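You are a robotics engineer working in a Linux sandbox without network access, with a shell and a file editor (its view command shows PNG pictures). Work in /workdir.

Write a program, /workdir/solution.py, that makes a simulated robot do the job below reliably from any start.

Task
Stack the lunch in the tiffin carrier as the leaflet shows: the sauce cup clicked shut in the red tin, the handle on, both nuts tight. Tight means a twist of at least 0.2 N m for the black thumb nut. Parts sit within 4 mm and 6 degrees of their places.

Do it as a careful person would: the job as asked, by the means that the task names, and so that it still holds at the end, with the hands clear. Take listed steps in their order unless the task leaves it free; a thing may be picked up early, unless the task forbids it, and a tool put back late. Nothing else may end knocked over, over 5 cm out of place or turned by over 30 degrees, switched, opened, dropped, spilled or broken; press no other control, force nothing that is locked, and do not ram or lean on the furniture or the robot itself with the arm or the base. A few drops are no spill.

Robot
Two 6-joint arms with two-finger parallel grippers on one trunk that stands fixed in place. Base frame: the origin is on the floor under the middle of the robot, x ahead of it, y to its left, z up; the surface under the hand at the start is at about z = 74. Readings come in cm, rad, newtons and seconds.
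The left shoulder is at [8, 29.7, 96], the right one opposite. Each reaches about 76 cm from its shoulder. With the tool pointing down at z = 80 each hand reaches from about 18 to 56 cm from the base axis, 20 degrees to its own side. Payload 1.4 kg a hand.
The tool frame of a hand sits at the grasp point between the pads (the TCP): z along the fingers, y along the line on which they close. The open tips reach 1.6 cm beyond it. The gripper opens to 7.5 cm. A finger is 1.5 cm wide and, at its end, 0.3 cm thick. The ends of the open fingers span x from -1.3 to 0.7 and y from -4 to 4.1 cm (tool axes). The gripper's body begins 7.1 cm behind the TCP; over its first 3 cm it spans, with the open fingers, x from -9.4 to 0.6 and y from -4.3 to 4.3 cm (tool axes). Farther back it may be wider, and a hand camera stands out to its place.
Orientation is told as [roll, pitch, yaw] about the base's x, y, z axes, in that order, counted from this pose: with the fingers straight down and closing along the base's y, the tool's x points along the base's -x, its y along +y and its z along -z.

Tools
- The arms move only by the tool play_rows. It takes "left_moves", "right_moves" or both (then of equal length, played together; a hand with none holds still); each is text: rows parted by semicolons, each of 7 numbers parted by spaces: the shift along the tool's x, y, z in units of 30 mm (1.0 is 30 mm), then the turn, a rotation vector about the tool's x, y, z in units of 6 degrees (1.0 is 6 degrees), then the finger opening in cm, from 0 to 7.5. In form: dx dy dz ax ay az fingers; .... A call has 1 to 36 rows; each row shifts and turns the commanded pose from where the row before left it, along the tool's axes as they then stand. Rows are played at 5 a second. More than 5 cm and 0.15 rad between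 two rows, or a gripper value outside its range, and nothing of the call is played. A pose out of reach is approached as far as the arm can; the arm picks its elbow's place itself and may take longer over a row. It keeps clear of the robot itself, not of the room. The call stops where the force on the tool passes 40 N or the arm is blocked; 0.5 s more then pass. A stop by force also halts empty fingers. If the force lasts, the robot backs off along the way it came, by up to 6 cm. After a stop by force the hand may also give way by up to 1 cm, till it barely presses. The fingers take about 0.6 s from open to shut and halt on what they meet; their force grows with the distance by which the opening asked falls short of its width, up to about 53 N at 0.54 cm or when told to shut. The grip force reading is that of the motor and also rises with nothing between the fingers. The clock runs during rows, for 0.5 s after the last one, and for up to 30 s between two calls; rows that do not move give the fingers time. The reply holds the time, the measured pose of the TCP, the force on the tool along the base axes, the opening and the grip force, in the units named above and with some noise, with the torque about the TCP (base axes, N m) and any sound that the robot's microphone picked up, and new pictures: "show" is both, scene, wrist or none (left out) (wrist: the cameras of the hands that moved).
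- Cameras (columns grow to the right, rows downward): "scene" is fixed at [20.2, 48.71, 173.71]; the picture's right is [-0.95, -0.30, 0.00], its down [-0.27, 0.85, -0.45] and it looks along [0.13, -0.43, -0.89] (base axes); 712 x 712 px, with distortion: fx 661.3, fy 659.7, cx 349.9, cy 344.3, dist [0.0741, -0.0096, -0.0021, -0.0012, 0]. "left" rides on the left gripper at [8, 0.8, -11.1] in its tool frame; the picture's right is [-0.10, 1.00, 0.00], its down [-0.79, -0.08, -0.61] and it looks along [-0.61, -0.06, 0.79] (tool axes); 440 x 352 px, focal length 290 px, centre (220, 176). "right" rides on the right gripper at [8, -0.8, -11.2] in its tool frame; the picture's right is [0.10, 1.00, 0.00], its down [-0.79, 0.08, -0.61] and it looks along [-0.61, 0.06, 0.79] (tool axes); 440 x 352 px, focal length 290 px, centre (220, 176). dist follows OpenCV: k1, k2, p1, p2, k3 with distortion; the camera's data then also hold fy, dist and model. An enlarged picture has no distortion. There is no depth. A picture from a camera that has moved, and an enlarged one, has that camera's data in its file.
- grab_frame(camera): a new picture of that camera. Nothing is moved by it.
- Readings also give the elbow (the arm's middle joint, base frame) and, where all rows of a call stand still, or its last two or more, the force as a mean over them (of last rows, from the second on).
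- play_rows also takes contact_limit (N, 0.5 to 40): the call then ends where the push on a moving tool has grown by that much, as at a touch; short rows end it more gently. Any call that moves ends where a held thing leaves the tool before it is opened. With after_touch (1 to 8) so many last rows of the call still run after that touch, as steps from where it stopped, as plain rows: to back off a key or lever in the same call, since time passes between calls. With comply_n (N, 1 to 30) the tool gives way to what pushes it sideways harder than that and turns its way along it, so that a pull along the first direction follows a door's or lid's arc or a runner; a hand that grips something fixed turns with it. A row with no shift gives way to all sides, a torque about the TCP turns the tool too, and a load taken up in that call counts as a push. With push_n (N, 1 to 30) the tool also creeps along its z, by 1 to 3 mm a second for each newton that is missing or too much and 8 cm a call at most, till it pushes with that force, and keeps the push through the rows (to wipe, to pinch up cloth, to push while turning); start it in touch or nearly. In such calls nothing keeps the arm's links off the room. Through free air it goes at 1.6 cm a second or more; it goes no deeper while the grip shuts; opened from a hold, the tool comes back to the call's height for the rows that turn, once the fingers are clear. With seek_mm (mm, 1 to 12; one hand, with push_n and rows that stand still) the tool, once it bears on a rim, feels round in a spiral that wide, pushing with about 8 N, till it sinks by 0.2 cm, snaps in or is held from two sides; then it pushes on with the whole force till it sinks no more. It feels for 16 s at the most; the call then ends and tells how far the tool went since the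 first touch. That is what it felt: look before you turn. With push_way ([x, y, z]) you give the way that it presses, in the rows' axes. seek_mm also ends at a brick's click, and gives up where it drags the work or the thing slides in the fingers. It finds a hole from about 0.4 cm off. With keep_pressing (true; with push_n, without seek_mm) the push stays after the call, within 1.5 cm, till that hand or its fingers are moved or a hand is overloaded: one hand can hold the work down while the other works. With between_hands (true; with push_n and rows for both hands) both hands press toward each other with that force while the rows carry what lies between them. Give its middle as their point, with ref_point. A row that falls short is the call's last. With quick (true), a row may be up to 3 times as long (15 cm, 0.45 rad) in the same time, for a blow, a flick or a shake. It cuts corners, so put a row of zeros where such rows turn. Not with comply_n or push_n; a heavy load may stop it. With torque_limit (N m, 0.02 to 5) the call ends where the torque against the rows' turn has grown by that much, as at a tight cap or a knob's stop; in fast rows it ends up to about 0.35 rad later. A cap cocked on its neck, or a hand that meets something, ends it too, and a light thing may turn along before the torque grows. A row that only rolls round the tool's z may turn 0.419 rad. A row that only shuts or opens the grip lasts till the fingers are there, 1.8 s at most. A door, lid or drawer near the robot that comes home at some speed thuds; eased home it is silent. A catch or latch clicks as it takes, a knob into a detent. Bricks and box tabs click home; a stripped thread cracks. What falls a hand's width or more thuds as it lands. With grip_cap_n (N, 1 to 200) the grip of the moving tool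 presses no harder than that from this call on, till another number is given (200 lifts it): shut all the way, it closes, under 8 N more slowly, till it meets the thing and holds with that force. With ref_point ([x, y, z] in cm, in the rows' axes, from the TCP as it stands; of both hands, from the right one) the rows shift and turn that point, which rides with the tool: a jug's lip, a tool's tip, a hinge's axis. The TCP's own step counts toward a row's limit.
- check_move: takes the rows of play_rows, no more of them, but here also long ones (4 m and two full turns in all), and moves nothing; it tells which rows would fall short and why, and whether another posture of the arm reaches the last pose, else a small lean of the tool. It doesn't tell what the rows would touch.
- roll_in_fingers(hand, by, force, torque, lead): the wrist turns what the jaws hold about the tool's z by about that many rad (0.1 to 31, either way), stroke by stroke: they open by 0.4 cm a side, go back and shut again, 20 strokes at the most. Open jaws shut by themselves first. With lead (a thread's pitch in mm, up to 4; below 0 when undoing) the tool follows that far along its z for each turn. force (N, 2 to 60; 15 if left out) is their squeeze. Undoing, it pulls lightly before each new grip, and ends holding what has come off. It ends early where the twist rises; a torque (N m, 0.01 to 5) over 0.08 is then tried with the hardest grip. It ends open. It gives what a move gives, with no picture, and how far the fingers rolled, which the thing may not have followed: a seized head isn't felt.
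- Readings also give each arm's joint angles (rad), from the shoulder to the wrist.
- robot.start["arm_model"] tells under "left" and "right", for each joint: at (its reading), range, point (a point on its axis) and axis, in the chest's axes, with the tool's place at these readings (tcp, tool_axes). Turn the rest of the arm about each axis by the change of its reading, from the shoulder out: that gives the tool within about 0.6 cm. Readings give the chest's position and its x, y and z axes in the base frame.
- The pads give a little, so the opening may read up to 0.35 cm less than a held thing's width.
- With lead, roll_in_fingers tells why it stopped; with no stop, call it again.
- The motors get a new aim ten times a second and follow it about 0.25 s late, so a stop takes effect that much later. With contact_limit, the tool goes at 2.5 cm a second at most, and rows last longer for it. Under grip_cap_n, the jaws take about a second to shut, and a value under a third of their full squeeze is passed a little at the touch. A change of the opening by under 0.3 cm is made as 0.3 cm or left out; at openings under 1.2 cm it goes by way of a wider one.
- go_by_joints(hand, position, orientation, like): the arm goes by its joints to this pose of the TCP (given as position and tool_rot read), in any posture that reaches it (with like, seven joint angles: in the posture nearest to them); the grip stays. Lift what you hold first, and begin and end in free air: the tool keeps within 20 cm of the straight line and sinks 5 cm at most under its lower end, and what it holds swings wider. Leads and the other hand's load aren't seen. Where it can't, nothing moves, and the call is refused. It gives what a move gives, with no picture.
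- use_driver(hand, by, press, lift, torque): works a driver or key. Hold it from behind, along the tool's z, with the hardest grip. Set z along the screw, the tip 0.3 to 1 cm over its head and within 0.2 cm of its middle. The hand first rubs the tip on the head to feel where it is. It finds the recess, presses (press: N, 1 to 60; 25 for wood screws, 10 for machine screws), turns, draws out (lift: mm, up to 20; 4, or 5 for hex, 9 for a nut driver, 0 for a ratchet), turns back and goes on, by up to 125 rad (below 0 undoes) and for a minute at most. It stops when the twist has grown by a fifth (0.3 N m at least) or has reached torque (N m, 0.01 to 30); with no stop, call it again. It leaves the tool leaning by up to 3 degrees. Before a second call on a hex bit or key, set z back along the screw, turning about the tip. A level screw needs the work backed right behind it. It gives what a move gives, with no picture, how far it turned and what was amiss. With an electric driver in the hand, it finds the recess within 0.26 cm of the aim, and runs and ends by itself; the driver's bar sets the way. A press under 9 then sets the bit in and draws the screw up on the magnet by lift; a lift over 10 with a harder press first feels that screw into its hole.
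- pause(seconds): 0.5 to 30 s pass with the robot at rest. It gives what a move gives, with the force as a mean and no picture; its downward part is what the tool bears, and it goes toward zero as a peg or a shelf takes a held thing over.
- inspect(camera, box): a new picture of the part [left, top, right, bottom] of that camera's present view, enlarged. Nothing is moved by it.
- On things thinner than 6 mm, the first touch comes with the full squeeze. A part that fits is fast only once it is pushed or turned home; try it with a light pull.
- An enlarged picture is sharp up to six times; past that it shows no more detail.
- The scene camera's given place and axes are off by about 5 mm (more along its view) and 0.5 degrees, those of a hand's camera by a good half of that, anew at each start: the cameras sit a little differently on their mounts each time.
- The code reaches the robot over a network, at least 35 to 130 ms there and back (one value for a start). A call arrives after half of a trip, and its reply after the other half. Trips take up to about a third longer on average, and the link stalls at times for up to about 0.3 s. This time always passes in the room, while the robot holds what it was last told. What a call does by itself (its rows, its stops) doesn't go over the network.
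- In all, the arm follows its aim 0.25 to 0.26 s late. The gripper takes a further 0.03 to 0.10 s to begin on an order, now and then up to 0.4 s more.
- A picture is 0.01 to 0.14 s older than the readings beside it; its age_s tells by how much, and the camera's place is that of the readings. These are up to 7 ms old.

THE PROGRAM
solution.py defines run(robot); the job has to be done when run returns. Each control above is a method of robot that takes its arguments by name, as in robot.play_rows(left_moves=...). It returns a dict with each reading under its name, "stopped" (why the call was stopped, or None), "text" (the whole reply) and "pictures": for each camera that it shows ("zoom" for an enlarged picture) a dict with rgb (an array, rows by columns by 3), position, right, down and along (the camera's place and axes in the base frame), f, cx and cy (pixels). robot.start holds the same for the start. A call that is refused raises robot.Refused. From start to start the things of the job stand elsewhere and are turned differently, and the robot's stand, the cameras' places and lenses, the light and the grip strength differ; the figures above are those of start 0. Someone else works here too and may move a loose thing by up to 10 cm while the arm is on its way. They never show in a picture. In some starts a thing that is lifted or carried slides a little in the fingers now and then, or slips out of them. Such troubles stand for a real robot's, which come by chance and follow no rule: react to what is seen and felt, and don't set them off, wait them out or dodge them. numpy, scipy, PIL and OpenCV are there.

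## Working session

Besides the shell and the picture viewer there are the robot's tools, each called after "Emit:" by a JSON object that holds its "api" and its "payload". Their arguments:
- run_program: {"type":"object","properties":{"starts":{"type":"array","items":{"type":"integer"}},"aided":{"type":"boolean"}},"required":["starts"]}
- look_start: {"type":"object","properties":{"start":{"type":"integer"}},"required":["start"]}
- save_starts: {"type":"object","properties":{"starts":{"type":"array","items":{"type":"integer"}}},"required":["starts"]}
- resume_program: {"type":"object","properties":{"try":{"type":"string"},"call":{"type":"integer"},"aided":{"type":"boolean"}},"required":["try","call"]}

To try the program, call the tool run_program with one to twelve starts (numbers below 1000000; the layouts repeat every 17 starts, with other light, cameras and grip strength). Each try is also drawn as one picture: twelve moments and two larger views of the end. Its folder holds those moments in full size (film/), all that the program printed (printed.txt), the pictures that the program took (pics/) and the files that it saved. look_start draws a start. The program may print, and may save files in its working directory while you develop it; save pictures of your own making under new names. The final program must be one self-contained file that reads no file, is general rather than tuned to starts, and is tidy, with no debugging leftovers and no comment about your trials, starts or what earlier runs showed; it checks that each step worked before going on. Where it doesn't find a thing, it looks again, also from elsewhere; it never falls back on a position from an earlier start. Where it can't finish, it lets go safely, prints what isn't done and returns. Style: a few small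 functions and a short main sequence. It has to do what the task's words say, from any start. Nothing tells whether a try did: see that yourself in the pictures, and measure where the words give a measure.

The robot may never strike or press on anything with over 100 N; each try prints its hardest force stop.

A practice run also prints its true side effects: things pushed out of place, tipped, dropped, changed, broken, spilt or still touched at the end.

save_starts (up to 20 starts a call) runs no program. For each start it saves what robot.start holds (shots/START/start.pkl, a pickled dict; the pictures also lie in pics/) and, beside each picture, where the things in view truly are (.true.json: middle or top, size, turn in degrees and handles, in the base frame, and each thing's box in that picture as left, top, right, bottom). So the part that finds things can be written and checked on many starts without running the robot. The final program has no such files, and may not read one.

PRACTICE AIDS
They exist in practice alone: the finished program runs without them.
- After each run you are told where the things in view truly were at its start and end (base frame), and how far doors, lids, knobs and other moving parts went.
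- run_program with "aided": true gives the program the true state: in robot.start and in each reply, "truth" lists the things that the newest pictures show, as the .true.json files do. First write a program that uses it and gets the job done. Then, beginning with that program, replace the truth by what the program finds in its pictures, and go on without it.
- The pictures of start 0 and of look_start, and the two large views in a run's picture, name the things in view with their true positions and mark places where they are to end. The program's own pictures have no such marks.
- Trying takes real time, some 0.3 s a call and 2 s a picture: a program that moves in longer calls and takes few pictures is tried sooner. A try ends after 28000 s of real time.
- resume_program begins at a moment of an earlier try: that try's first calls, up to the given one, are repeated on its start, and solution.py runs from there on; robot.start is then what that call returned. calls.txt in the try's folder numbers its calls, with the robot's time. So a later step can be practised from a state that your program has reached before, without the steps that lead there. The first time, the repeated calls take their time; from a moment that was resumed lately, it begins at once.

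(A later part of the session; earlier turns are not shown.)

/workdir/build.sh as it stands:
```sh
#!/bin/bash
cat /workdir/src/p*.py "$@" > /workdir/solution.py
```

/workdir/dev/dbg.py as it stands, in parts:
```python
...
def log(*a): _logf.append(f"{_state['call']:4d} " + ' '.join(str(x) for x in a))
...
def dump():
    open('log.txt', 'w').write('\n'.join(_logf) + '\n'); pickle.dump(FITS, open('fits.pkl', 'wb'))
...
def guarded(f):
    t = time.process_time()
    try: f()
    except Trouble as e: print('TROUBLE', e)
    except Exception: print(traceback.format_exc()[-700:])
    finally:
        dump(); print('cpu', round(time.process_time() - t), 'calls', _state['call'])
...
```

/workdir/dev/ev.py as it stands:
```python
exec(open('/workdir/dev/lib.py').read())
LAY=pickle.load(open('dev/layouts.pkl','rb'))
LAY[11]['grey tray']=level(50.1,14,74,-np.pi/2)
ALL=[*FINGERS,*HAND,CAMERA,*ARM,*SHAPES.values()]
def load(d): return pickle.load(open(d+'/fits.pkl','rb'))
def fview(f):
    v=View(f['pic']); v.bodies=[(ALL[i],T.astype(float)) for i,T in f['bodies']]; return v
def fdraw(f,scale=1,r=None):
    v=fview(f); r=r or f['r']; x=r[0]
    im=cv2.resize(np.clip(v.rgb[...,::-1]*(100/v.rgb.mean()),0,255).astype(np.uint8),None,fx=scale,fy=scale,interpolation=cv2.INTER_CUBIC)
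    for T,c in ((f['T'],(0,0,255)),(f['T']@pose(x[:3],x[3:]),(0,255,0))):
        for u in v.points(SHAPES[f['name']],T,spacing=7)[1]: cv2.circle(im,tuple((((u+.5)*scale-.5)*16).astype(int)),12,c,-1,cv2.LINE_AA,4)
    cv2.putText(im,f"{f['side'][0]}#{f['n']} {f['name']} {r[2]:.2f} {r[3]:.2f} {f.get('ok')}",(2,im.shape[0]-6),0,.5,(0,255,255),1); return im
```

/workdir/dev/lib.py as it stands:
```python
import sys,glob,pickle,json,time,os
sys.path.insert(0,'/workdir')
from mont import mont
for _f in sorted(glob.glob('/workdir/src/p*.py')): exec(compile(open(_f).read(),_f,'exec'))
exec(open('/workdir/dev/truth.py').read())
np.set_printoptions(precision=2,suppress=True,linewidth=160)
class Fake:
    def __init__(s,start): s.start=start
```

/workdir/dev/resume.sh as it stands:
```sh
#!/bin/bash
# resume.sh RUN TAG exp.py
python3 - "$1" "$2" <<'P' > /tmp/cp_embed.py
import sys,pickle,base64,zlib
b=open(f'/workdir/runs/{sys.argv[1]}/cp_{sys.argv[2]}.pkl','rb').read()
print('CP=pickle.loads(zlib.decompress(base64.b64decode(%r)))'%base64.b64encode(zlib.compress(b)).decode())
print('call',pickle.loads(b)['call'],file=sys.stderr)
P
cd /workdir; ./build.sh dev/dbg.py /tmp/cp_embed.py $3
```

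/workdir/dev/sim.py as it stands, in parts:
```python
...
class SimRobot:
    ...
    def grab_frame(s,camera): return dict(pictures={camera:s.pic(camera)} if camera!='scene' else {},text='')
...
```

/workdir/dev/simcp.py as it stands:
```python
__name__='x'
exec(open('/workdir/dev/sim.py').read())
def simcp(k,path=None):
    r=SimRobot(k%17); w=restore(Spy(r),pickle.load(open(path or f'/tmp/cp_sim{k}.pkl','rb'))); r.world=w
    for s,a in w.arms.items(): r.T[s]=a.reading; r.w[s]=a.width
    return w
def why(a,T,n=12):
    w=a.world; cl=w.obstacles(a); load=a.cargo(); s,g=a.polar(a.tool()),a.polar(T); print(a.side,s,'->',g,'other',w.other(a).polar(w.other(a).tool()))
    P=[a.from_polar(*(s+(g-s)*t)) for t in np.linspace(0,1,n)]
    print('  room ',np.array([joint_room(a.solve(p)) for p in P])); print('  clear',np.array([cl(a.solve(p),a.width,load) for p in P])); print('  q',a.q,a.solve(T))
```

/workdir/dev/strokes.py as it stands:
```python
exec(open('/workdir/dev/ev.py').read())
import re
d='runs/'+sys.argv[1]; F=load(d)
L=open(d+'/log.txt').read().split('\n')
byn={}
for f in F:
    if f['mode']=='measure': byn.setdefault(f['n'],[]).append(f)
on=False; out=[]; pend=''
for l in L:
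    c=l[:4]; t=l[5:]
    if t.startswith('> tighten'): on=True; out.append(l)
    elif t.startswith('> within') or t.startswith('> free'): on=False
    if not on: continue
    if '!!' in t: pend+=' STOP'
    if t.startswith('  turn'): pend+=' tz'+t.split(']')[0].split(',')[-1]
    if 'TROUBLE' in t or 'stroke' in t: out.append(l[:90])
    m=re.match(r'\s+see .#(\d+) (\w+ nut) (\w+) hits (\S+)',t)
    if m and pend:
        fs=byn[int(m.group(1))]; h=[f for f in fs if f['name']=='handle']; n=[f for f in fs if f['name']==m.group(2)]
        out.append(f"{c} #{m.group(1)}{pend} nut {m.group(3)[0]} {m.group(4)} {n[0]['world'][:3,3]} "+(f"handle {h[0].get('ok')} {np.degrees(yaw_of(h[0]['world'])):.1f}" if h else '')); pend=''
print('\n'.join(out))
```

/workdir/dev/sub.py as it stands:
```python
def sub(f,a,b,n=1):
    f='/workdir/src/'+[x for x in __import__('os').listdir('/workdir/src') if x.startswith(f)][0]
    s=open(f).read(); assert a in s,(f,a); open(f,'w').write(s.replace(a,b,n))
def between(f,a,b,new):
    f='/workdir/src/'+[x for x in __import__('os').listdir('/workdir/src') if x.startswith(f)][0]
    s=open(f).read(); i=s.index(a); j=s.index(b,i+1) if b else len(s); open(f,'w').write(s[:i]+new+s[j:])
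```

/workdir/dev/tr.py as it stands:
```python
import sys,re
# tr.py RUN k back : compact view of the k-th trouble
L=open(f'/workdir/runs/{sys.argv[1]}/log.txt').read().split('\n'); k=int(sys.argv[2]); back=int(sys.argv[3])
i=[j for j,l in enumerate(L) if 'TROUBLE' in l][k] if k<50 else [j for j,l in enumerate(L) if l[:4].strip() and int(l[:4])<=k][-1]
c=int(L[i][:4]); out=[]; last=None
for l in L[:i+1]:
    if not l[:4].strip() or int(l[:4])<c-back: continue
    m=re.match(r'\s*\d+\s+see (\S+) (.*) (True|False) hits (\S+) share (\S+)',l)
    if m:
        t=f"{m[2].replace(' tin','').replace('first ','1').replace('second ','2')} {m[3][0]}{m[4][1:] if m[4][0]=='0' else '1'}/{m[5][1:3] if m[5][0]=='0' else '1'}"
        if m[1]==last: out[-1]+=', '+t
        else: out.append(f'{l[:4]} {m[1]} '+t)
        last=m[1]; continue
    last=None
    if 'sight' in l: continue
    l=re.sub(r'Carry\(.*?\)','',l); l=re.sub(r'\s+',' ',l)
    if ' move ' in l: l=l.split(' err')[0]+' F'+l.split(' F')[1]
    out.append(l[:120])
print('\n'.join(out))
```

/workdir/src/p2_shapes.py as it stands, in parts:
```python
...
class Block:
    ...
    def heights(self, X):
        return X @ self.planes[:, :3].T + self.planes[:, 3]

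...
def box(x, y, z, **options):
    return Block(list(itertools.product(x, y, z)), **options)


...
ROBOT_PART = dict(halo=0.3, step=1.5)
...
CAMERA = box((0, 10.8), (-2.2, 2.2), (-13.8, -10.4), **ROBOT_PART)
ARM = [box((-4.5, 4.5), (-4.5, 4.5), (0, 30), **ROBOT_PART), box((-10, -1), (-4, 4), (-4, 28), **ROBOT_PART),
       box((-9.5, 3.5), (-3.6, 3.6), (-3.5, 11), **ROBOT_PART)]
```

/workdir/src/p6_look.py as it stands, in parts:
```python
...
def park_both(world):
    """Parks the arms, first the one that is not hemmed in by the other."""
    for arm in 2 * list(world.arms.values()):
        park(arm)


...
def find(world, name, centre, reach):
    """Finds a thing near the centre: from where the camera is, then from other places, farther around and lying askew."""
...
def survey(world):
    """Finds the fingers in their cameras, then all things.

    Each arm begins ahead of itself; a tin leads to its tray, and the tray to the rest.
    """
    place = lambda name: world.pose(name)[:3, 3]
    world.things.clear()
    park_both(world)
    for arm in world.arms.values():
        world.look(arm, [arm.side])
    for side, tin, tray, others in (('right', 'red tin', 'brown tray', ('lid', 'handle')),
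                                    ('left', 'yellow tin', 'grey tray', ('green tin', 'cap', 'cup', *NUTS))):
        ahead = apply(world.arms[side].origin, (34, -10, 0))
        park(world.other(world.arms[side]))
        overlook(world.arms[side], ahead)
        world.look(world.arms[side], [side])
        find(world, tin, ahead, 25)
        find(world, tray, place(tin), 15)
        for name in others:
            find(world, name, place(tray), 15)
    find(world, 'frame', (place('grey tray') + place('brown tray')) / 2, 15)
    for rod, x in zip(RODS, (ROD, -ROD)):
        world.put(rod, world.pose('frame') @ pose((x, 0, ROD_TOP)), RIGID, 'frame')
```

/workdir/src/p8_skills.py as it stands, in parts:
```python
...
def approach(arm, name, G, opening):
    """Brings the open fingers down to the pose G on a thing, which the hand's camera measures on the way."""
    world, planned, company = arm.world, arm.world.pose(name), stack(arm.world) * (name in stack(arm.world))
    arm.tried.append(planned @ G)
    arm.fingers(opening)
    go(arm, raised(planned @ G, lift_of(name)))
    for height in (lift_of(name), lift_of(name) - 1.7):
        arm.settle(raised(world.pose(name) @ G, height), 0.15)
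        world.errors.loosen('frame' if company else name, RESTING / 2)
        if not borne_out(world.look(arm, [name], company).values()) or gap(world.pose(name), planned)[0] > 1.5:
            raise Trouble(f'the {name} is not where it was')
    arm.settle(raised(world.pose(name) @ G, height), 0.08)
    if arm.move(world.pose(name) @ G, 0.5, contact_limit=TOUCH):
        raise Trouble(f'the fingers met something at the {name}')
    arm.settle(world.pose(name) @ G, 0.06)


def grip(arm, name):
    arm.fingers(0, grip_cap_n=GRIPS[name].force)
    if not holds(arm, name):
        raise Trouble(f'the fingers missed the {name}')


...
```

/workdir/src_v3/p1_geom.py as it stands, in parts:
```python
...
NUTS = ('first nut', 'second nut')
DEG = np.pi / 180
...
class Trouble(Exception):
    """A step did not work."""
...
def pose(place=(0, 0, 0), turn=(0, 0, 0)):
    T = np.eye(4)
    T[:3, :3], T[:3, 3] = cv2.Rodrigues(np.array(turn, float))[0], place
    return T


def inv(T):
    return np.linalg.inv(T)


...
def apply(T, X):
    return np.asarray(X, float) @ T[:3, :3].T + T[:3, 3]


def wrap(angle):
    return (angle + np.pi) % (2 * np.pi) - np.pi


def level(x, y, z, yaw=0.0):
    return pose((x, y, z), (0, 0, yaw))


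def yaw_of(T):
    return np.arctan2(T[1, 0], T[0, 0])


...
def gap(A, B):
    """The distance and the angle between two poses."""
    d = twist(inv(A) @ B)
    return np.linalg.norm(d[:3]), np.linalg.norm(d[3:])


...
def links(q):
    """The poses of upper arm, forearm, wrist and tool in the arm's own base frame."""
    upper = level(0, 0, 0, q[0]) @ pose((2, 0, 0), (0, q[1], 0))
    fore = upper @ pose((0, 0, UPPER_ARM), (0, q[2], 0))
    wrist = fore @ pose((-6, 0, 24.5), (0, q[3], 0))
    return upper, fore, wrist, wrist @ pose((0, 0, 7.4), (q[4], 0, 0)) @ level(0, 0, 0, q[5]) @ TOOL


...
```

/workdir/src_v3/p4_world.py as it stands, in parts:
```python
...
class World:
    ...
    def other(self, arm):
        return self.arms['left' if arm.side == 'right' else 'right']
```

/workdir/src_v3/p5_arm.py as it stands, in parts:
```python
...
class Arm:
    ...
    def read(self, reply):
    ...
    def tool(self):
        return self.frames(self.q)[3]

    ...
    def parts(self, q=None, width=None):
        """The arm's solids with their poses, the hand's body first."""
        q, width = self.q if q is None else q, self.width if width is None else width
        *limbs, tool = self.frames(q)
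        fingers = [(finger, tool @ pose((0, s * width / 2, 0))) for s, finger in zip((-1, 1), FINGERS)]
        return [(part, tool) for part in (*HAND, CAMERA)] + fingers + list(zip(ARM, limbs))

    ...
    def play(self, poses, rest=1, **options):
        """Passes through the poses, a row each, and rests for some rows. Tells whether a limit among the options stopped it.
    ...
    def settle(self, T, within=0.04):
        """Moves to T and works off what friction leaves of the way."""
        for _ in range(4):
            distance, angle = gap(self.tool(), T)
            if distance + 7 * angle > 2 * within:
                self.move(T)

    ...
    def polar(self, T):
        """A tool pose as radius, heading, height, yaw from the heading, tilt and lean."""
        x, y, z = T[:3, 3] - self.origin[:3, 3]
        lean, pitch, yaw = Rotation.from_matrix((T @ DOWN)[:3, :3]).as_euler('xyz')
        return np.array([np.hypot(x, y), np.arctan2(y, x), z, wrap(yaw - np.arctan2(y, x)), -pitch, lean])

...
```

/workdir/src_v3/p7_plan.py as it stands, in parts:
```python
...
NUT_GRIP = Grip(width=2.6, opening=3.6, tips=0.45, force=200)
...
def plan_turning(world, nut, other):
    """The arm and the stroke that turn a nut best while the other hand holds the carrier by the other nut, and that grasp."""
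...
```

```bash
cd /workdir && cat > /tmp/t4.py <<'EOF'
exec(open('/workdir/dev/simcp.py').read())
for tag in (154,198):
    w=simcp(73,f'/workdir/runs/024_start73/cp_trouble{tag}.pkl')
    L,R=w.arms['left'],w.arms['right']
    print('L',L.polar(L.tool()),L.tool()[:3,3],L.q,'\nR',R.polar(R.tool()),R.tool()[:3,3],R.q)
    names=['hand0','hand1','cam','f0','f1','upper','fore','wrist']
    res=[]
    for i,(b,T) in enumerate(R.parts()):
        for j,(c,P) in enumerate(L.parts()):
            X=apply(P,c.points); res.append((round(b.heights(apply(inv(T),X)).max(1).min(),1),'R'+names[i],'L'+names[j], round(np.linalg.norm(X[:,None]-apply(T,b.points),axis=2).min(),1)))
    print(sorted(res)[:6])
EOF
python3 /tmp/t4.py; ls runs/024_start73/film; sed -n 135,156p runs/024_start73/calls.txt | cut -c1-100
```

```text
L [34.98 -1.   10.54  0.01  0.79  0.01] [ 24.83   0.52 106.54] [-0.99 -0.18  1.81  0.77 -0.01  0.02] 
R [ 54.92   0.7  -13.01   0.34   0.51   0.  ] [48.11  5.26 82.99] [ 0.69  0.87  1.2   0.55 -0.14 -0.31]
[(np.float64(5.8), 'Rfore', 'Lf1', np.float64(5.9)), (np.float64(5.8), 'Rfore', 'Lhand0', np.float64(6.1)), (np.float64(6.0), 'Rupper', 'Lhand0', np.float64(7.3)), (np.float64(6.2), 'Rupper', 'Lf0', np.float64(6.4)), (np.float64(6.4), 'Rwrist', 'Lf1', np.float64(8.1)), (np.float64(6.5), 'Rupper', 'Lf1', np.float64(10.2))]
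L [35.63 -1.17  8.16  0.94  0.49 -0.54] [ 19.95  -2.79 104.16] [-1.04 -0.13  1.86  0.76  0.07 -0.67] 
R [ 52.28   0.6  -11.36   1.17   0.34  -0.02] [49.09 -0.4  84.64] [ 0.6   0.98  0.88  1.09 -0.28 -1.15]
[(np.float64(6.3), 'Rupper', 'Lf0', np.float64(6.6)), (np.float64(6.8), 'Rfore', 'Lf0', np.float64(7.3)), (np.float64(6.8), 'Rupper', 'Lhand0', np.float64(7.4)), (np.float64(7.3), 'Rfore', 'Lhand0', np.float64(8.1)), (np.float64(8.8), 'Rupper', 'Lwrist', np.float64(11.0)), (np.float64(9.2), 'Rfore', 'Lwrist', np.float64(9.7))]
00_0s.png
01_58s.png
02_122s.png
03_209s.png
04_343s.png
05_549s.png
06_914s.png
07_1126s.png
08_1399s.png
09_1719s.png
10_2127s.png
11_2502s.png
135 294.3 s play_rows
136 303.2 s play_rows
137 305.4 s play_rows
138 306.3 s play_rows
139 306.4 s inspect
140 307.4 s play_rows
141 308.2 s play_rows
142 308.9 s play_rows
143 309.7 s play_rows
144 309.8 s inspect
145 310.8 s play_rows
146 311.6 s play_rows
147 312.3 s play_rows
148 313.0 s play_rows
149 313.8 s play_rows
150 314.5 s play_rows
151 315.3 s play_rows
152 316.0 s play_rows
153 316.8 s play_rows
154 318.5 s play_rows
155 320.3 s play_rows
156 321.4 s play_rows
```

```bash
cd /workdir && cat > /tmp/t4.py <<'EOF'
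exec(open('/workdir/dev/simcp.py').read())
def chain(a):
    up,fo,wr,to=a.origin@np.array(links(a.q))
    return dict(upper=(up[:3,3],fo[:3,3]),fore=(fo[:3,3],wr[:3,3]),wrist=(wr[:3,3],apply(wr,(0,0,7.4))),hand=(apply(wr,(0,0,7.4)),to[:3,3]),cam=(apply(to,(8,0,-11)),)*2)
def segd(a,b):
    A=np.linspace(*a,40);B=np.linspace(*b,40); D=np.linalg.norm(A[:,None]-B,axis=2); i,j=np.unravel_index(D.argmin(),D.shape); return round(float(D.min()),1),round(i/39,2),round(j/39,2)
for tag in (154,198):
    w=simcp(73,f'/workdir/runs/024_start73/cp_trouble{tag}.pkl')
    L,R=w.arms['left'],w.arms['right']
    print(sorted([(*map(float,segd(a,b)),'R'+m,'L'+n) for m,a in chain(R).items() for n,b in chain(L).items()])[:5])
    print({k:np.round(v,0).tolist() for k,v in chain(R).items()}); print({k:np.round(v,0).tolist() for k,v in chain(L).items()})
EOF
python3 /tmp/t4.py; ls runs/024_start73/pics | grep -i scene; cp runs/024_start73/film/04_343s.png /tmp/f.png
```

```text
[(12.1, 0.54, 1.0, 'Rfore', 'Lhand'), (16.6, 0.0, 1.0, 'Rwrist', 'Lhand'), (18.4, 1.0, 0.95, 'Rupper', 'Lhand'), (20.2, 0.0, 1.0, 'Rhand', 'Lhand'), (22.3, 0.41, 1.0, 'Rfore', 'Lwrist')]
{'upper': [[8.0, -29.0, 96.0], [23.0, -16.0, 113.0]], 'fore': [[23.0, -16.0, 113.0], [42.0, -0.0, 107.0]], 'wrist': [[42.0, -0.0, 107.0], [45.0, 2.0, 100.0]], 'hand': [[45.0, 2.0, 100.0], [48.0, 6.0, 84.0]], 'cam': [[41.0, -5.0, 89.0], [41.0, -5.0, 89.0]]}
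{'upper': [[7.0, 28.0, 96.0], [5.0, 32.0, 122.0]], 'fore': [[5.0, 32.0, 122.0], [18.0, 11.0, 126.0]], 'wrist': [[18.0, 11.0, 126.0], [21.0, 7.0, 121.0]], 'hand': [[21.0, 7.0, 121.0], [25.0, 1.0, 106.0]], 'cam': [[18.0, 12.0, 109.0], [18.0, 12.0, 109.0]]}
[(16.2, 0.15, 0.97, 'Rfore', 'Lhand'), (16.6, 0.95, 1.0, 'Rupper', 'Lhand'), (23.1, 0.31, 1.0, 'Rfore', 'Lwrist'), (24.3, 1.0, 1.0, 'Rupper', 'Lwrist'), (26.4, 0.0, 0.72, 'Rwrist', 'Lhand')]
{'upper': [[8.0, -29.0, 96.0], [26.0, -17.0, 111.0]], 'fore': [[26.0, -17.0, 111.0], [47.0, -2.0, 109.0]], 'wrist': [[47.0, -2.0, 109.0], [48.0, -2.0, 102.0]], 'hand': [[48.0, -2.0, 102.0], [49.0, -0.0, 85.0]], 'cam': [[50.0, -11.0, 93.0], [50.0, -11.0, 93.0]]}
{'upper': [[7.0, 28.0, 96.0], [5.0, 31.0, 122.0]], 'fore': [[5.0, 31.0, 122.0], [18.0, 10.0, 124.0]], 'wrist': [[18.0, 10.0, 124.0], [20.0, 6.0, 118.0]], 'hand': [[20.0, 6.0, 118.0], [21.0, -2.0, 103.0]], 'cam': [[11.0, 6.0, 109.0], [11.0, 6.0, 109.0]]}
000_scene.json
000_scene.png
```

```bash
cd /workdir && cat > /tmp/t5.py <<'EOF'
exec(open('/workdir/dev/ev.py').read())
names=['f0','f1','hand0','hand1','cam','upper','fore','wrist']; out=[]
for d in sorted(glob.glob('runs/02[34]_start*'))[int(sys.argv[1])::2]:
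    seen=set()
    for f in load(d):
        if f['n'] in seen or f['name'] in ('left','right'): continue
        seen.add(f['n']); B=[(i,T.astype(float)) for i,T in f['bodies'] if i<8]
        if len(B)!=14: continue
        A,C=B[:7],B[7:]; best={}
        for i,T in A:
            for j,P in C:
                if np.linalg.norm(apply(T,ALL[i].middle)-apply(P,ALL[j].middle))>ALL[i].size+ALL[j].size+8: continue
                dd=max(ALL[i].heights(apply(inv(T)@P,ALL[j].points)).max(1).min(),ALL[j].heights(apply(inv(P)@T,ALL[i].points)).max(1).min())
                key=tuple(sorted('hand' if k<5 else names[k] for k in (i,j))); best[key]=min(best.get(key,99),dd)
        out+=[(k,round(float(v),1),d[-9:],f['call']) for k,v in best.items() if v<9]
pickle.dump(out,open(f'/tmp/c{sys.argv[1]}.pkl','wb'))
EOF
export OMP_NUM_THREADS=1; python3 /tmp/t5.py 0 & python3 /tmp/t5.py 1; wait; python3 - <<'EOF'
import pickle,collections
o=pickle.load(open('/tmp/c0.pkl','rb'))+pickle.load(open('/tmp/c1.pkl','rb'))
D=collections.defaultdict(dict)
for k,v,d,c in o:
    key=(d[-2:],c//40); D[k][key]=min(D[k].get(key,(99,)),(v,d[-2:],c))
for k,v in D.items(): print(k,len(v),sorted(v.values())[:14])
EOF
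```

```text
('fore', 'hand') 236 [(3.6, '71', 91), (3.8, '54', 98), (4.3, '70', 315), (4.3, '70', 667), (4.4, '54', 122), (4.4, '84', 245), (4.5, '61', 326), (4.7, '61', 312), (4.7, '62', 72), (4.7, '62', 82), (4.7, '73', 233), (4.8, '72', 148), (4.8, '73', 353), (5.0, '55', 171)]
('hand', 'wrist') 478 [(3.1, '82', 746), (3.1, '82', 784), (3.2, '55', 756), (3.2, '72', 843), (3.2, '80', 794), (3.3, '52', 641), (3.3, '55', 771), (3.3, '57', 803), (3.3, '66', 754), (3.3, '66', 768), (3.3, '67', 848), (3.3, '68', 840), (3.3, '80', 723), (3.3, '84', 686)]
('wrist', 'wrist') 133 [(3.7, '69', 935), (4.2, '80', 949), (4.3, '84', 868), (4.4, '61', 288), (4.6, '80', 800), (4.6, '84', 590), (4.6, '84', 607), (4.8, '72', 293), (4.8, '80', 794), (4.8, '84', 680), (4.9, '57', 890), (4.9, '80', 691), (4.9, '80', 743), (4.9, '84', 674)]
('hand', 'hand') 491 [(3.0, '73', 571), (3.3, '77', 867), (3.4, '73', 734), (3.5, '69', 937), (3.5, '73', 871), (3.5, '73', 942), (3.5, '77', 586), (3.6, '60', 729), (3.6, '71', 455), (3.6, '71', 662), (3.6, '73', 802), (3.6, '73', 883), (3.6, '80', 991), (3.7, '52', 490)]
('fore', 'wrist') 118 [(4.0, '61', 288), (4.6, '69', 243), (4.8, '61', 326), (5.1, '69', 236), (5.6, '66', 193), (5.6, '66', 202), (5.9, '64', 364), (5.9, '84', 245), (6.0, '84', 237), (6.1, '60', 589), (6.1, '60', 600), (6.1, '70', 315), (6.1, '70', 320), (6.1, '73', 707)]
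('hand', 'upper') 33 [(5.2, '62', 638), (5.3, '62', 646), (5.7, '73', 233), (6.0, '73', 139), (6.2, '73', 353), (6.4, '73', 183), (6.4, '73', 707), (6.6, '70', 667), (6.6, '73', 363), (7.3, '70', 315), (7.6, '53', 75), (7.6, '55', 252), (7.6, '70', 75), (7.6, '70', 87)]
('upper', 'wrist') 16 [(5.6, '70', 315), (5.6, '70', 320), (5.6, '73', 707), (7.1, '84', 245), (7.2, '84', 237), (7.3, '69', 236), (7.3, '69', 243), (7.3, '72', 259), (7.6, '55', 252), (7.6, '59', 682), (7.7, '59', 731), (7.8, '59', 762), (8.0, '72', 232), (8.3, '57', 353)]
```

```bash
cd /workdir && cat > /tmp/e.py <<'EOF'
exec(open('/workdir/dev/sub.py').read())
sub('p2','ARM = [box((-4.5, 4.5), (-4.5, 4.5), (0, 30), **ROBOT_PART)','ARM = [box((-4.5, 4.5), (-8.5, 8.5), (0, 33), **ROBOT_PART)',1)
sub('p8','''    arm.settle(world.pose(name) @ G, 0.06)
''','''    arm.settle(world.pose(name) @ G, 0.06)
    if gap(arm.tool(), world.pose(name) @ G)[0] > 0.6:
        raise Trouble(f'the fingers did not get to the {name}')
''',1)
sub('p6','''    for side, tin, tray, others in (('right', 'red tin', 'brown tray', ('lid', 'handle')),
                                    ('left', 'yellow tin', 'grey tray', ('green tin', 'cap', 'cup', *NUTS))):''','''    for side, first, tray, others in (('right', 'lid', 'brown tray', ('red tin', 'handle')),
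                                      ('left', 'green tin', 'grey tray', ('yellow tin', 'cap', 'cup', *NUTS))):''',1)
sub('p6','''        find(world, tin, ahead, 25)
        find(world, tray, place(tin), 15)''','''        find(world, first, ahead, 25)
        find(world, tray, place(first), 15)''',1)
sub('p6','a tin leads to its tray, and the tray to the rest','one part leads to its tray, and the tray to the rest',1)
EOF
python3 /tmp/e.py; sed -i 's/^    print(sorted(\[(\*map.*$/    cl=w.obstacles(R); print(cl(R.q,R.width), w.obstacles(L)(L.q,L.width))/; /print({k:np/d' /tmp/t4.py; python3 /tmp/t4.py
cat > dev/exp12.py <<'EOF'
FIRST=11
def yaws(w):
    d={}
    for cam in ('left','right'):
        for t in w.robot.grab_frame(camera=cam).get('truth') or []:
            if 'nut' in t['name']: d[min(NUTS,key=lambda n:np.linalg.norm(w.pose(n)[:2,3]-t['centre'][:2]))[0]]=(t['yaw'],t['centre'][2])
            if 'handle' in t['name']: d['h']=t['yaw']
    return d
_tn=turn_nut
def turn_nut(arm,nut,grasps):
    r=_tn(arm,nut,grasps); print(nut[0],int(r),yaws(arm.world)); return r
def probe(w, nut, other):
    park_both(w)
    arm, grasps, hold = plan_turning(w, nut, other)
    approach(w.other(arm), other, hold, NUT_GRIP.opening); grip(w.other(arm), other)
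    approach(arm, nut, grasps[0], NUT_GRIP.opening); print('before',yaws(w)); grip(arm, nut)
    up = level(*w.pose(nut)[:3, 3], yaw_of(w.pose('frame'))); y0 = yaw_of(arm.tool())
    def tq():
        r = w.robot.last; c = up[:3, 3] - arm.tool()[:3, 3]
        return r[arm.side + '_torque'][2] - np.cross(c / 100, r[arm.side + '_wrist_force'])[2]
    print(f'0:{tq():.2f}',yaws(w))
    for k in [1,2,3,4,5,6,7,8,6,4,2,0,-1,-2,-3,-4,-6,-8,-4,0,2,4,6,8]:
        arm.play([up @ level(0, 0, 0, -2.5 * k * DEG) @ grasps[0]], rest=2)
        print(f'{k} {np.degrees(wrap(y0 - yaw_of(arm.tool()))):.0f}:{tq():.2f}',yaws(w))
_run1=run
def run(robot):
    _run1(robot); w=_state['world']; guarded(lambda: probe(w,*NUTS))
EOF
dev/resume.sh 024_start77 step11 dev/exp12.py
```

```text
-0.42409612009529596 -0.6832057530917783
-0.15834252922560665 -0.7451931003375416call 565
```

Emit:
{"api": "resume_program", "payload": {"try": "024_start77", "call": 565, "aided": true}}

```text
start 77: the program ran to its end; ended at 1916 s after 435 calls; force stops 0; side effects: tiffin nut0 is still touched; tiffin nut1 is still touched; picture: runs/025_start77/film.png
truly, at the start (base frame, cm): tiffin frame middle [53.0, -6.7, 83.6], turned 6.0 degrees; yellow rice tin middle [39.4, 18.5, 76.9], turned -91.0 degrees; green adobo tin middle [53.4, 18.3, 76.9], turned -91.0 degrees; red sauce tin middle [44.0, -43.8, 76.9], turned -84.0 degrees; sauce cup middle [38.3, 33.1, 75.8], turned -81.0 degrees; tiffin lid middle [58.9, -46.1, 75.9], turned 172.0 degrees; carrying handle middle [49.5, -29.1, 78.5], turned 6.0 degrees; sauce cup lid middle [45.6, 31.9, 74.9], turned 89.0 degrees; black thumb nut middle [51.8, 34.2, 75.2], turned 40.0 degrees; black thumb nut middle [57.0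, 33.3, 75.2], turned 50.0 degrees; grey tray middle [46.4, 22.4, 74.7], turned -91.0 degrees; brown tray middle [50.6, -39.0, 75.0], turned -84.0 degrees
truly, at the end (base frame, cm): tiffin frame middle [37.8, -1.7, 83.6], turned -77.0 degrees; yellow rice tin middle [37.8, -1.8, 77.1], turned -76.0 degrees; green adobo tin middle [37.7, -1.8, 81.7], turned -76.0 degrees; red sauce tin middle [37.7, -1.8, 86.3], turned 104.0 degrees; tiffin lid middle [37.8, -1.8, 89.7], turned -144.0 degrees; carrying handle middle [37.8, -1.6, 92.5], turned 103.0 degrees; black thumb nut middle [36.1, 5.1, 92.7], turned -154.0 degrees; black thumb nut middle [39.4, -8.5, 92.7], turned 10.0 degrees; grey tray middle [46.4, 22.4, 74.7], turned -91.0 degrees; brown tray middle [50.6, -39.0, 75.0], turned -84.0 degrees; leaflet middle [80.9, -6.6, 87.3], turned -87.0 degrees
93.3), 'f': (21.0, 92.7)}
s 0 {'h': 107.0, 's': (125.0, 93.2), 'f': (21.0, 92.7)}
s 0 {'h': 107.0, 's': (-33.0, 93.2), 'f': (21.0, 92.7)}
s 0 {'h': 107.0, 's': (167.0, 93.1), 'f': (21.0, 92.7)}
s 0 {'h': 107.0, 's': (11.0, 93.1), 'f': (22.0, 92.7)}
s 0 {'h': 107.0, 's': (-149.0, 93.0), 'f': (22.0, 92.7)}
s 0 {'h': 107.0, 's': (56.0, 93.0), 'f': (23.0, 92.7)}
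s 0 {'h': 107.0, 's': (-104.0, 92.9), 'f': (23.0, 92.7)}
s 0 {'h': 107.0, 's': (101.0, 92.9), 'f': (23.0, 92.7)}
s 0 {'h': 107.0, 's': (-58.0, 92.9), 'f': (23.0, 92.7)}
s 0 {'h': 107.0, 's': (146.0, 92.8), 'f': (23.0, 92.7)}
s 0 {'h': 107.0, 's': (-14.0, 92.8), 'f': (24.0, 92.7)}
s 1 {'h': 107.0, 's': (-137.0, 92.7), 'f': (24.0, 92.7)}
s 1 {'h': 107.0, 's': (-146.0, 92.7), 'f': (24.0, 92.7)}
ALL DONE []
cpu 37 calls 904
before {'h': 107.0, 's': (-147.0, 92.7), 'f': (24.0, 92.7)}
0:0.13 {'h': 107.0, 's': (-147.0, 92.7), 'f': (23.0, 92.7)}
1 1:0.36 {'h': 106.0, 's': (-147.0, 92.7), 'f': (23.0, 92.7)}
2 3:0.76 {'h': 105.0, 's': (-148.0, 92.7), 'f': (21.0, 92.7)}
3 8:0.66 {'h': 104.0, 's': (-150.0, 92.7), 'f': (20.0, 92.7)}
4 11:0.49 {'h': 104.0, 's': (-150.0, 92.7), 'f': (19.0, 92.7)}
5 13:0.58 {'h': 104.0, 's': (-150.0, 92.7), 'f': (19.0, 92.7)}
6 16:0.51 {'h': 104.0, 's': (-150.0, 92.7), 'f': (19.0, 92.7)}
7 18:0.44 {'h': 104.0, 's': (-150.0, 92.7), 'f': (19.0, 92.7)}
8 20:0.38 {'h': 104.0, 's': (-150.0, 92.7), 'f': (19.0, 92.7)}
6 19:-0.46 {'h': 105.0, 's': (-150.0, 92.8), 'f': (20.0, 92.8)}
4 10:-0.60 {'h': 107.0, 's': (-150.0, 92.7), 'f': (22.0, 92.7)}
2 3:-0.43 {'h': 107.0, 's': (-150.0, 92.7), 'f': (23.0, 92.7)}
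0 -2:-0.01 {'h': 107.0, 's': (-150.0, 92.7), 'f': (23.0, 92.7)}
-1 -3:-0.10 {'h': 107.0, 's': (-150.0, 92.7), 'f': (23.0, 92.7)}
-2 -5:-0.20 {'h': 107.0, 's': (-150.0, 92.7), 'f': (23.0, 92.7)}
-3 -8:-0.20 {'h': 107.0, 's': (-150.0, 92.7), 'f': (23.0, 92.7)}
-4 -10:-0.36 {'h': 107.0, 's': (-150.0, 92.7), 'f': (23.0, 92.7)}
-6 -14:-0.54 {'h': 107.0, 's': (-150.0, 92.7), 'f': (23.0, 92.7)}
-8 -20:-0.67 {'h': 107.0, 's': (-150.0, 92.7), 'f': (26.0, 92.7)}
-4 -17:0.51 {'h': 107.0, 's': (-151.0, 92.7), 'f': (26.0, 92.7)}
0 -1:0.86 {'h': 104.0, 's': (-154.0, 92.7), 'f': (16.0, 92.7)}
2 5:0.85 {'h': 104.0, 's': (-154.0, 92.7), 'f': (11.0, 92.7)}
4 10:0.72 {'h': 103.0, 's': (-154.0, 92.7), 'f': (10.0, 92.7)}
6 15:0.64 {'h': 103.0, 's': (-154.0, 92.7), 'f': (10.0, 92.7)}
TROUBLE stopped in row 3 (right hand): the held thing left the tool; the commanded pose is now the measured one
cpu 11 calls 1000
```

```bash
cd /workdir && head -24 runs/025_start77/printed.txt
```

```text
f 0 {'h': 106.0, 's': (-125.0, 93.3), 'f': (-90.0, 93.3)}
f 0 {'h': 106.0, 's': (-125.0, 93.3), 'f': (118.0, 93.3)}
f 0 {'h': 106.0, 's': (-125.0, 93.3), 'f': (-38.0, 93.2)}
f 0 {'h': 106.0, 's': (-124.0, 93.3), 'f': (171.0, 93.2)}
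f 0 {'h': 106.0, 's': (-124.0, 93.3), 'f': (17.0, 93.1)}
f 0 {'h': 106.0, 's': (-123.0, 93.3), 'f': (-141.0, 93.1)}
f 0 {'h': 106.0, 's': (-122.0, 93.3), 'f': (65.0, 93.0)}
f 0 {'h': 106.0, 's': (-121.0, 93.3), 'f': (-91.0, 93.0)}
f 0 {'h': 107.0, 's': (-121.0, 93.3), 'f': (115.0, 93.0)}
f 0 {'h': 107.0, 's': (-120.0, 93.3), 'f': (-40.0, 92.9)}
f 0 {'h': 108.0, 's': (-120.0, 93.3), 'f': (171.0, 92.9)}
f 0 {'h': 109.0, 's': (-119.0, 93.3), 'f': (17.0, 92.8)}
f 0 {'h': 110.0, 's': (-118.0, 93.3), 'f': (-139.0, 92.8)}
f 0 {'h': 110.0, 's': (-115.0, 93.4), 'f': (68.0, 92.7)}
f 1 {'h': 109.0, 's': (-115.0, 93.4), 'f': (25.0, 92.7)}
f 1 {'h': 106.0, 's': (-115.0, 93.4), 'f': (15.0, 92.7)}
s 0 {'h': 107.0, 's': (88.0, 93.3), 'f': (19.0, 92.7)}
s 0 {'h': 107.0, 's': (-76.0, 93.3), 'f': (21.0, 92.7)}
s 0 {'h': 107.0, 's': (125.0, 93.2), 'f': (21.0, 92.7)}
s 0 {'h': 107.0, 's': (-33.0, 93.2), 'f': (21.0, 92.7)}
s 0 {'h': 107.0, 's': (167.0, 93.1), 'f': (21.0, 92.7)}
s 0 {'h': 107.0, 's': (11.0, 93.1), 'f': (22.0, 92.7)}
s 0 {'h': 107.0, 's': (-149.0, 93.0), 'f': (22.0, 92.7)}
s 0 {'h': 107.0, 's': (56.0, 93.0), 'f': (23.0, 92.7)}
```

```bash
cd /workdir
python3 dev/strokes.py 024_start68 | sed 's/turn_nut.*-> [A-Za-z]* *//' | head -32 | cut -c1-100; python3 dev/tr.py 024_start72 0 8 | tail -10 | cut -c1-140; python3 dev/tr.py 024_start72 1 34 | grep -v move | tail -30 | cut -c1-140
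```

```text
 643 > tighten first nut second nut
 652 #232 tz  turning left 33 hold tilt 45 nut T 0.88 [ 36.5  -10.88  92.63] handle True 109.0
 674 #236 tz 0.09 nut T 0.83 [31.54  2.39 92.57] handle True 109.1
 680 #237 tz  tz 0.03 nut T 0.86 [31.49  2.39 92.56] handle True 109.0
 686 #238 tz  tz 0.08 nut T 0.89 [31.57  2.4  92.49] handle True 109.0
 693 #239 tz  tz 0.04 nut T 0.92 [31.59  2.4  92.44] handle True 108.9
 699 #240 tz  tz 0.08 nut T 0.95 [31.6   2.42 92.38] handle True 109.0
 706 #241 tz  tz 0.09 nut T 0.96 [31.6   2.41 92.33] handle True 108.8
 712 #242 tz  tz 0.08 nut T 0.94 [31.57  2.4  92.31] handle True 108.8
 718 #243 tz  tz 0.1 nut T 0.91 [31.55  2.39 92.27] handle True 108.7
 724 #244 tz  tz 0.09 nut T 0.86 [31.54  2.39 92.24] handle True 108.8
 732 #245 tz  tz 0.04 nut T 0.99 [31.53  2.37 92.19] handle True 108.8
 740 #246 tz  tz 0.09 nut T 0.98 [31.53  2.36 92.15] handle True 108.7
 746 #247 tz  tz 0.06 nut T 0.87 [31.54  2.41 92.1 ] handle True 108.9
 752 #248 tz  tz 0.04 nut T 0.97 [31.56  2.42 92.05] handle True 108.8
 758 #249 tz  tz 0.11 nut T 0.77 [31.68  2.46 91.98] handle True 108.3
 767 #250 tz  STOP tz -0.11 nut T 0.94 [32.06  2.52 91.95] handle True 106.7
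 775 #251 tz  STOP tz -0.1 nut T 1.00 [32.56  2.63 91.99] handle False 106.8
 801 > tighten first nut second nut
 810 #259 tz  tz  turning left 35 hold tilt 45 nut T 0.51 [ 35.82 -11.34  92.55] handle None 101.5
 834 #263 STOP tz -0.19 nut T 0.90 [32.9   2.56 92.  ] handle True 99.3
 840 #264 tz  STOP tz -0.2 nut T 0.85 [33.38  2.68 92.  ] handle True 97.3
 848 > tighten second nut first nut
 852 #265 tz  tz  turning right 34 hold tilt 45 nut T 0.93 [33.52  3.14 91.99] handle None 94.8
 875 #269 tz 0.12 nut T 0.84 [ 34.89 -11.19  92.43] handle None 94.9
 882 #270 tz  tz 0.08 nut T 1.00 [ 34.88 -11.23  92.38] handle None 94.8
 890 #271 tz  tz 0.12 nut T 0.97 [ 34.78 -11.16  92.27] handle None 95.0
 896 #272 tz  tz 0.08 nut T 0.74 [ 34.77 -11.14  92.24] handle None 94.9
 905 #273 tz  tz 0.07 nut T 0.79 [ 34.78 -11.15  92.2 ] handle None 94.8
 911 #274 tz  tz 0.1 nut T 0.87 [ 34.78 -11.14  92.17] handle None 95.0
 919 #275 tz  tz 0.14 nut T 0.96 [ 34.75 -11.19  92.09] handle None 94.8
 924 #276 tz  tz 0.1 nut T 0.88 [ 34.7  -11.15  92.04] handle None 94.6
 503 carry_to_seat first nut [47.78 24.12 74.36]/0 -> 
 503 > post_watcher first nut
 506 r#182 handle T.85/.9, lid T.96/.7, 1rod T.94/.6, 2rod T.88/.6
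 507 r#183 handle T.87/.9, lid T.96/.7, 2rod T.88/.6, 1rod T.90/.6
 507 > approach left first nut [-0.21 0.12 2.3 ]/150 3.600
 508 > go left [47.58 24.24 80.31]/150
 510 move l by [-0.39 -0.12 -0.2 ] F [3.2, -0.2, -1.2] w 3.6
 511 l#184 1nut F.06/1
 511 TROUBLE in approach: the first nut is not where it was
 641 l#223 handle T.86/.2, 2nut T.86/.4
 642 r#224 handle T.74/.8, lid T.88/.6, 1nut T.90/1, 2nut T.94/.5
 642 doubt 0.039
 642 miss second nut [ 36.39 -16.17 93.62]/-119 -> (0.153,0.279)
 648 l#225 handle T.87/.2, 2nut T.82/.4
 649 r#226 handle T.75/.8, lid T.89/.6, 1nut T.88/1, 2nut T.84/.5
 649 doubt 0.040
 649 miss second nut [ 36.39 -16.17 93.62]/-119 -> (0.205,0.274)
 655 l#227 handle T.95/.2, 2nut T.84/.4
 656 r#228 handle T.75/.8, lid T.87/.6, 1nut T.83/1, 2nut T.91/.5
 656 doubt 0.039
 656 miss second nut [ 36.39 -16.17 93.62]/-119 -> (0.093,0.162)
 662 l#229 handle T.96/.2, 2nut T.83/.4
 663 r#230 handle T.76/.8, lid T.88/.6, 1nut T.81/1, 2nut T.88/.6
 663 doubt 0.038
 663 miss second nut [ 36.39 -16.18 93.62]/-119 -> (0.191,0.296)
 669 l#231 handle T.86/.2, 2nut T.85/.4
 670 r#232 handle T.73/.8, lid T.87/.6, 1nut T.83/1, 2nut T.91/.5
 670 doubt 0.039
 670 miss second nut [ 36.38 -16.17 93.62]/-119 -> (0.192,0.210)
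 670 TROUBLE in line_up: the second nut could not be lined up
```

```bash
cd /workdir && awk '$1>=630 && $1<=662' runs/024_start72/log.txt | grep "move\|miss" | cut -c1-130 | head -30; echo; awk '$1>=767 && $1<=786' runs/024_start68/log.txt | cut -c1-150 | head -40
```

```text
 630    move l by [-0.1   0.12 -0.14] err [-0.07  0.18 -0.18] [-0.2  0.2  0.1] F [6.5, -7.3, 2.3] w 2.39
 631    move l by [ 0.07 -0.18  0.18] err [ 0.11 -0.1   0.37] [-0.1 -0.5 -0. ] F [-6.1, 8.7, -2.7] w 2.37
 632    move l by [-0.11  0.1  -0.37] err [ 0.05 -0.13  0.13] [-0.1 -0.2  0.1] F [-1.2, 2.3, -0.6] w 2.37
 633    move l by [-0.05  0.13 -0.13] err [-0.1   0.17 -0.39] [-0.   0.8 -0. ] F [4.6, -6.0, 0.9] w 2.37
 635   miss second nut [ 36.4  -16.17  93.62]/-119 -> (0.303,0.436)
 636    move l by [ 0.05 -0.27  0.42] err [-0.15  0.08 -0.26] [-0.   0.4  0. ] F [-1.5, 2.2, -2.5] w 2.37
 637    move l by [ 0.15 -0.08  0.26] err [ 0.13 -0.2   0.41] [ 0.  -0.9 -0.1] F [-4.8, 6.1, -2.6] w 2.37
 638    move l by [-0.13  0.2  -0.41] err [-0.13  0.12 -0.3 ] [0.1 0.5 0.1] F [2.2, -3.1, 1.0] w 2.37
 639    move l by [ 0.13 -0.12  0.3 ] err [ 0.15 -0.1   0.32] [-0.1 -0.4 -0. ] F [-5.9, 7.8, -3.0] w 2.37
 640    move l by [-0.15  0.1  -0.32] err [-0.06  0.17 -0.31] [-0.   0.5 -0.1] F [5.4, -8.6, 2.4] w 2.37
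 642   miss second nut [ 36.39 -16.17  93.62]/-119 -> (0.153,0.279)
 643    move l by [ 0.06 -0.12  0.28] err [-0.01 -0.19  0.18] [ 0.1 -0.6  0.1] F [-3.9, 5.6, -2.3] w 2.37
 644    move l by [ 0.01  0.19 -0.18] err [-0.06 -0.05  0.22] [ 0.1 -0.1  0.1] F [-3.2, 3.4, -1.2] w 2.37
 645    move l by [ 0.06  0.05 -0.22] err [-0.06  0.23 -0.39] [ 0.1  0.8 -0.2] F [5.6, -7.5, 2.0] w 2.37
 646    move l by [ 0.06 -0.23  0.39] err [ 0.12 -0.3   0.6 ] [ 0.  -1.1  0.1] F [1.3, -2.6, 1.3] w 2.37
 647    move l by [-0.12  0.3  -0.6 ] err [-0.08  0.17 -0.35] [-0.   0.6 -0. ] F [3.2, -5.2, 1.7] w 2.37
 649   miss second nut [ 36.39 -16.17  93.62]/-119 -> (0.205,0.274)
 650    move l by [ 0.09 -0.16  0.27] err [ 0.01 -0.02  0.15] [-0.  -0.2 -0. ] F [-4.9, 7.5, -2.5] w 2.37
 651    move l by [-0.01  0.02 -0.15] err [-0.08  0.15 -0.18] [-0.   0.4 -0. ] F [-1.1, 0.5, -0.1] w 2.37
 652    move l by [ 0.08 -0.15  0.18] err [ 0.13 -0.18  0.25] [-0.1 -0.3 -0. ] F [-6.0, 7.7, -2.9] w 2.37
 653    move l by [-0.13  0.18 -0.25] err [-0.04  0.11 -0.34] [ 0.   0.4 -0.1] F [5.4, -6.7, 1.2] w 2.37
 654    move l by [ 0.04 -0.11  0.34] err [-0.07  0.04 -0.13] [-0.  -0.1 -0. ] F [-1.8, 1.8, -2.4] w 2.37
 656   miss second nut [ 36.39 -16.17  93.62]/-119 -> (0.093,0.162)
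 657    move l by [ 0.03 -0.09  0.16] err [ 0.06 -0.08  0.36] [ 0.1 -0.7 -0. ] F [-5.4, 7.1, -3.6] w 2.37
 658    move l by [-0.06  0.08 -0.36] err [-0.05  0.02 -0.24] [-0.   0.8  0. ] F [2.2, -4.3, 1.4] w 2.37
 659    move l by [ 0.05 -0.02  0.24] err [-0.01  0.1  -0.01] [ 0.   0.  -0.1] F [5.6, -8.9, 2.4] w 2.37
 660    move l by [ 0.01 -0.1   0.01] err [ 0.15 -0.17  0.36] [-0.  -0.7  0.2] F [-4.3, 7.3, -2.7] w 2.37
 661    move l by [-0.15  0.17 -0.36] err [-0.16  0.03 -0.21] [0.1 0.3 0.1] F [2.9, -3.5, 1.1] w 2.37

 767     see l#250 handle True hits 0.81 share 0.56 x [-0.02  0.02  0.05] [ 0.1 -0.  -1.5]
 767     see l#250 lid True hits 0.71 share 0.54 x [0.03 0.06 0.09] [-0.3  0.1 -0.1]
 767     see l#250 first nut True hits 0.94 share 0.82 x [-0.08 -0.24 -0.06] [ 0.  -0.2 -0.1]
 767     see l#250 second nut True hits 0.73 share 0.44 x [-0.1  -0.05 -0.07] [ 0.   0.  -0.1]
 767   turn_nut left first nut -> True
 768    move l by [0.43 0.32 0.06] err [-0.12 -0.01 -0.04] [-0.2  0.2 -0.2] F [-1.2, 1.1, 0.4] w 3.57
 769    move l by [0.12 0.01 0.04] err [0.05 0.1  0.01] [-0.2  0.   0. ] F [-1.2, 1.5, -1.5] w 3.57
 770    move l by [-0.05 -0.1  -0.01] err [-0.01 -0.07 -0.04] [ 0.1 -0.   0.1] F [-1.1, 0.5, -0.8] w 3.57
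 770 > grip left first nut
 772   !! play_rows stopped in row 5 (left hand): the torque grew by the amount asked; the commanded pose is now the measured one []
 772   turn [-0.04, -0.05, -0.1] [-2.0, 4.1, 0.2] other [0.1, 0.3, 1.0]
 775     see l#251 handle False hits 0.50 share 0.61 x [ 0.06 -0.09  0.03] [-0.   0.   0.2]
 775     see l#251 lid True hits 0.76 share 0.55 x [ 0.11 -0.16  0.07] [0.  0.  0.2]
 775     see l#251 first nut True hits 1.00 share 0.77 x [-0.07 -0.61 -0.11] [ 0.2 -0.  -1.5]
 775     see l#251 second nut False hits 0.23 share 0.46 x [ 0.05 -0.02  0.03] [0.  0.  0.3]
 775   turn_nut left first nut -> True
 775 > free_hands 
 777    move l by [0. 0. 5.] err [ 0.08 -0.01  0.02] [-0.  -0.1 -0.2] F [-3.6, 3.5, -2.4] w 3.55
 779    move r by [0. 0. 4.] err [ 0.07 -0.02 -0.11] [ 0.1 -0.  -0.1] F [0.2, -0.1, -1.8] w 3.65
 784 TROUBLE in tighten: the first nut did not come down tight
 784 CHECKPOINT trouble784
 784 > free_hands 
 784 > find_stack 
 786   watch right (frame) -> True
```

```bash
cd /workdir && cat > /tmp/fr.py <<'EOF'
import re,glob,sys,numpy as np
for f in sorted(glob.glob(f'/workdir/runs/{sys.argv[1]}_start*/log.txt')):
    out=[]
    for side in 'lr':
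        R=[];prev=None
        for l in open(f):
            m=re.match(r'\s*(\d+)\s+move (.) by \[(.*?)\] err \[(.*?)\] \[(.*?)\]',l)
            if m and m[2]==side:
                by,err,rot=(np.array(m[i].split(),float) for i in (3,4,5))
                if np.linalg.norm(by)<0.6: R.append((np.linalg.norm(err),err@by/max(np.linalg.norm(by),.01),np.linalg.norm(rot)))
        if R: R=np.array(R); out.append(f'{side} n{len(R):4d} err {np.median(R[:,0]):.2f} p90 {np.percentile(R[:,0],90):.2f} over {R[:,1].mean():+.2f} rot {np.median(R[:,2]):.2f}')
    print(f.split('/')[-2][-2:],' | '.join(out))
EOF
python3 /tmp/fr.py '02[34]'
```

```text
52 l n  93 err 0.09 p90 0.16 over +0.01 rot 0.22 | r n  72 err 0.10 p90 0.19 over +0.02 rot 0.22
53 l n 104 err 0.10 p90 0.21 over +0.01 rot 0.26 | r n 187 err 0.09 p90 0.18 over +0.01 rot 0.22
54 l n 105 err 0.11 p90 0.22 over +0.03 rot 0.28 | r n 150 err 0.09 p90 0.14 over +0.01 rot 0.24
55 l n 146 err 0.12 p90 0.25 over +0.04 rot 0.24 | r n 100 err 0.09 p90 0.17 over +0.02 rot 0.23
57 l n 185 err 0.12 p90 0.28 over +0.04 rot 0.24 | r n 128 err 0.12 p90 0.25 over +0.05 rot 0.22
59 l n 154 err 0.12 p90 0.26 over +0.02 rot 0.24 | r n 104 err 0.10 p90 0.18 over +0.01 rot 0.24
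60 l n 142 err 0.12 p90 0.29 over +0.04 rot 0.30 | r n 110 err 0.11 p90 0.25 over +0.04 rot 0.24
61 l n 143 err 0.10 p90 0.23 over +0.01 rot 0.22 | r n  90 err 0.10 p90 0.20 over +0.03 rot 0.28
62 l n 156 err 0.15 p90 0.30 over +0.04 rot 0.24 | r n 157 err 0.10 p90 0.20 over +0.01 rot 0.24
64 l n 165 err 0.13 p90 0.25 over +0.04 rot 0.28 | r n  97 err 0.09 p90 0.16 over +0.01 rot 0.22
66 l n 153 err 0.10 p90 0.21 over +0.01 rot 0.24 | r n  82 err 0.08 p90 0.16 over +0.00 rot 0.22
67 l n 172 err 0.10 p90 0.19 over +0.02 rot 0.24 | r n  80 err 0.09 p90 0.15 over +0.00 rot 0.22
68 l n 172 err 0.11 p90 0.24 over +0.03 rot 0.24 | r n 106 err 0.10 p90 0.18 over +0.01 rot 0.24
69 l n 174 err 0.12 p90 0.21 over +0.02 rot 0.23 | r n 107 err 0.11 p90 0.20 over +0.02 rot 0.24
70 l n 133 err 0.13 p90 0.28 over +0.04 rot 0.22 | r n 184 err 0.10 p90 0.18 over +0.03 rot 0.22
71 l n 114 err 0.13 p90 0.23 over +0.03 rot 0.26 | r n 154 err 0.09 p90 0.15 over +0.02 rot 0.22
72 l n 172 err 0.13 p90 0.37 over +0.07 rot 0.28 | r n 112 err 0.09 p90 0.17 over +0.00 rot 0.23
73 l n 124 err 0.15 p90 0.32 over +0.06 rot 0.32 | r n 207 err 0.10 p90 0.22 over +0.02 rot 0.22
75 
77 l n 130 err 0.09 p90 0.18 over +0.02 rot 0.22 | r n 118 err 0.11 p90 0.24 over +0.04 rot 0.24
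80 l n 157 err 0.11 p90 0.20 over +0.03 rot 0.22 | r n 108 err 0.10 p90 0.23 over +0.03 rot 0.24
82 l n 173 err 0.14 p90 0.26 over +0.03 rot 0.24 | r n 129 err 0.10 p90 0.18 over +0.01 rot 0.24
83 l n 157 err 0.10 p90 0.19 over +0.02 rot 0.24 | r n 118 err 0.10 p90 0.19 over +0.02 rot 0.24
84 l n 143 err 0.10 p90 0.20 over +0.01 rot 0.22 | r n 100 err 0.10 p90 0.21 over +0.00 rot 0.24
```

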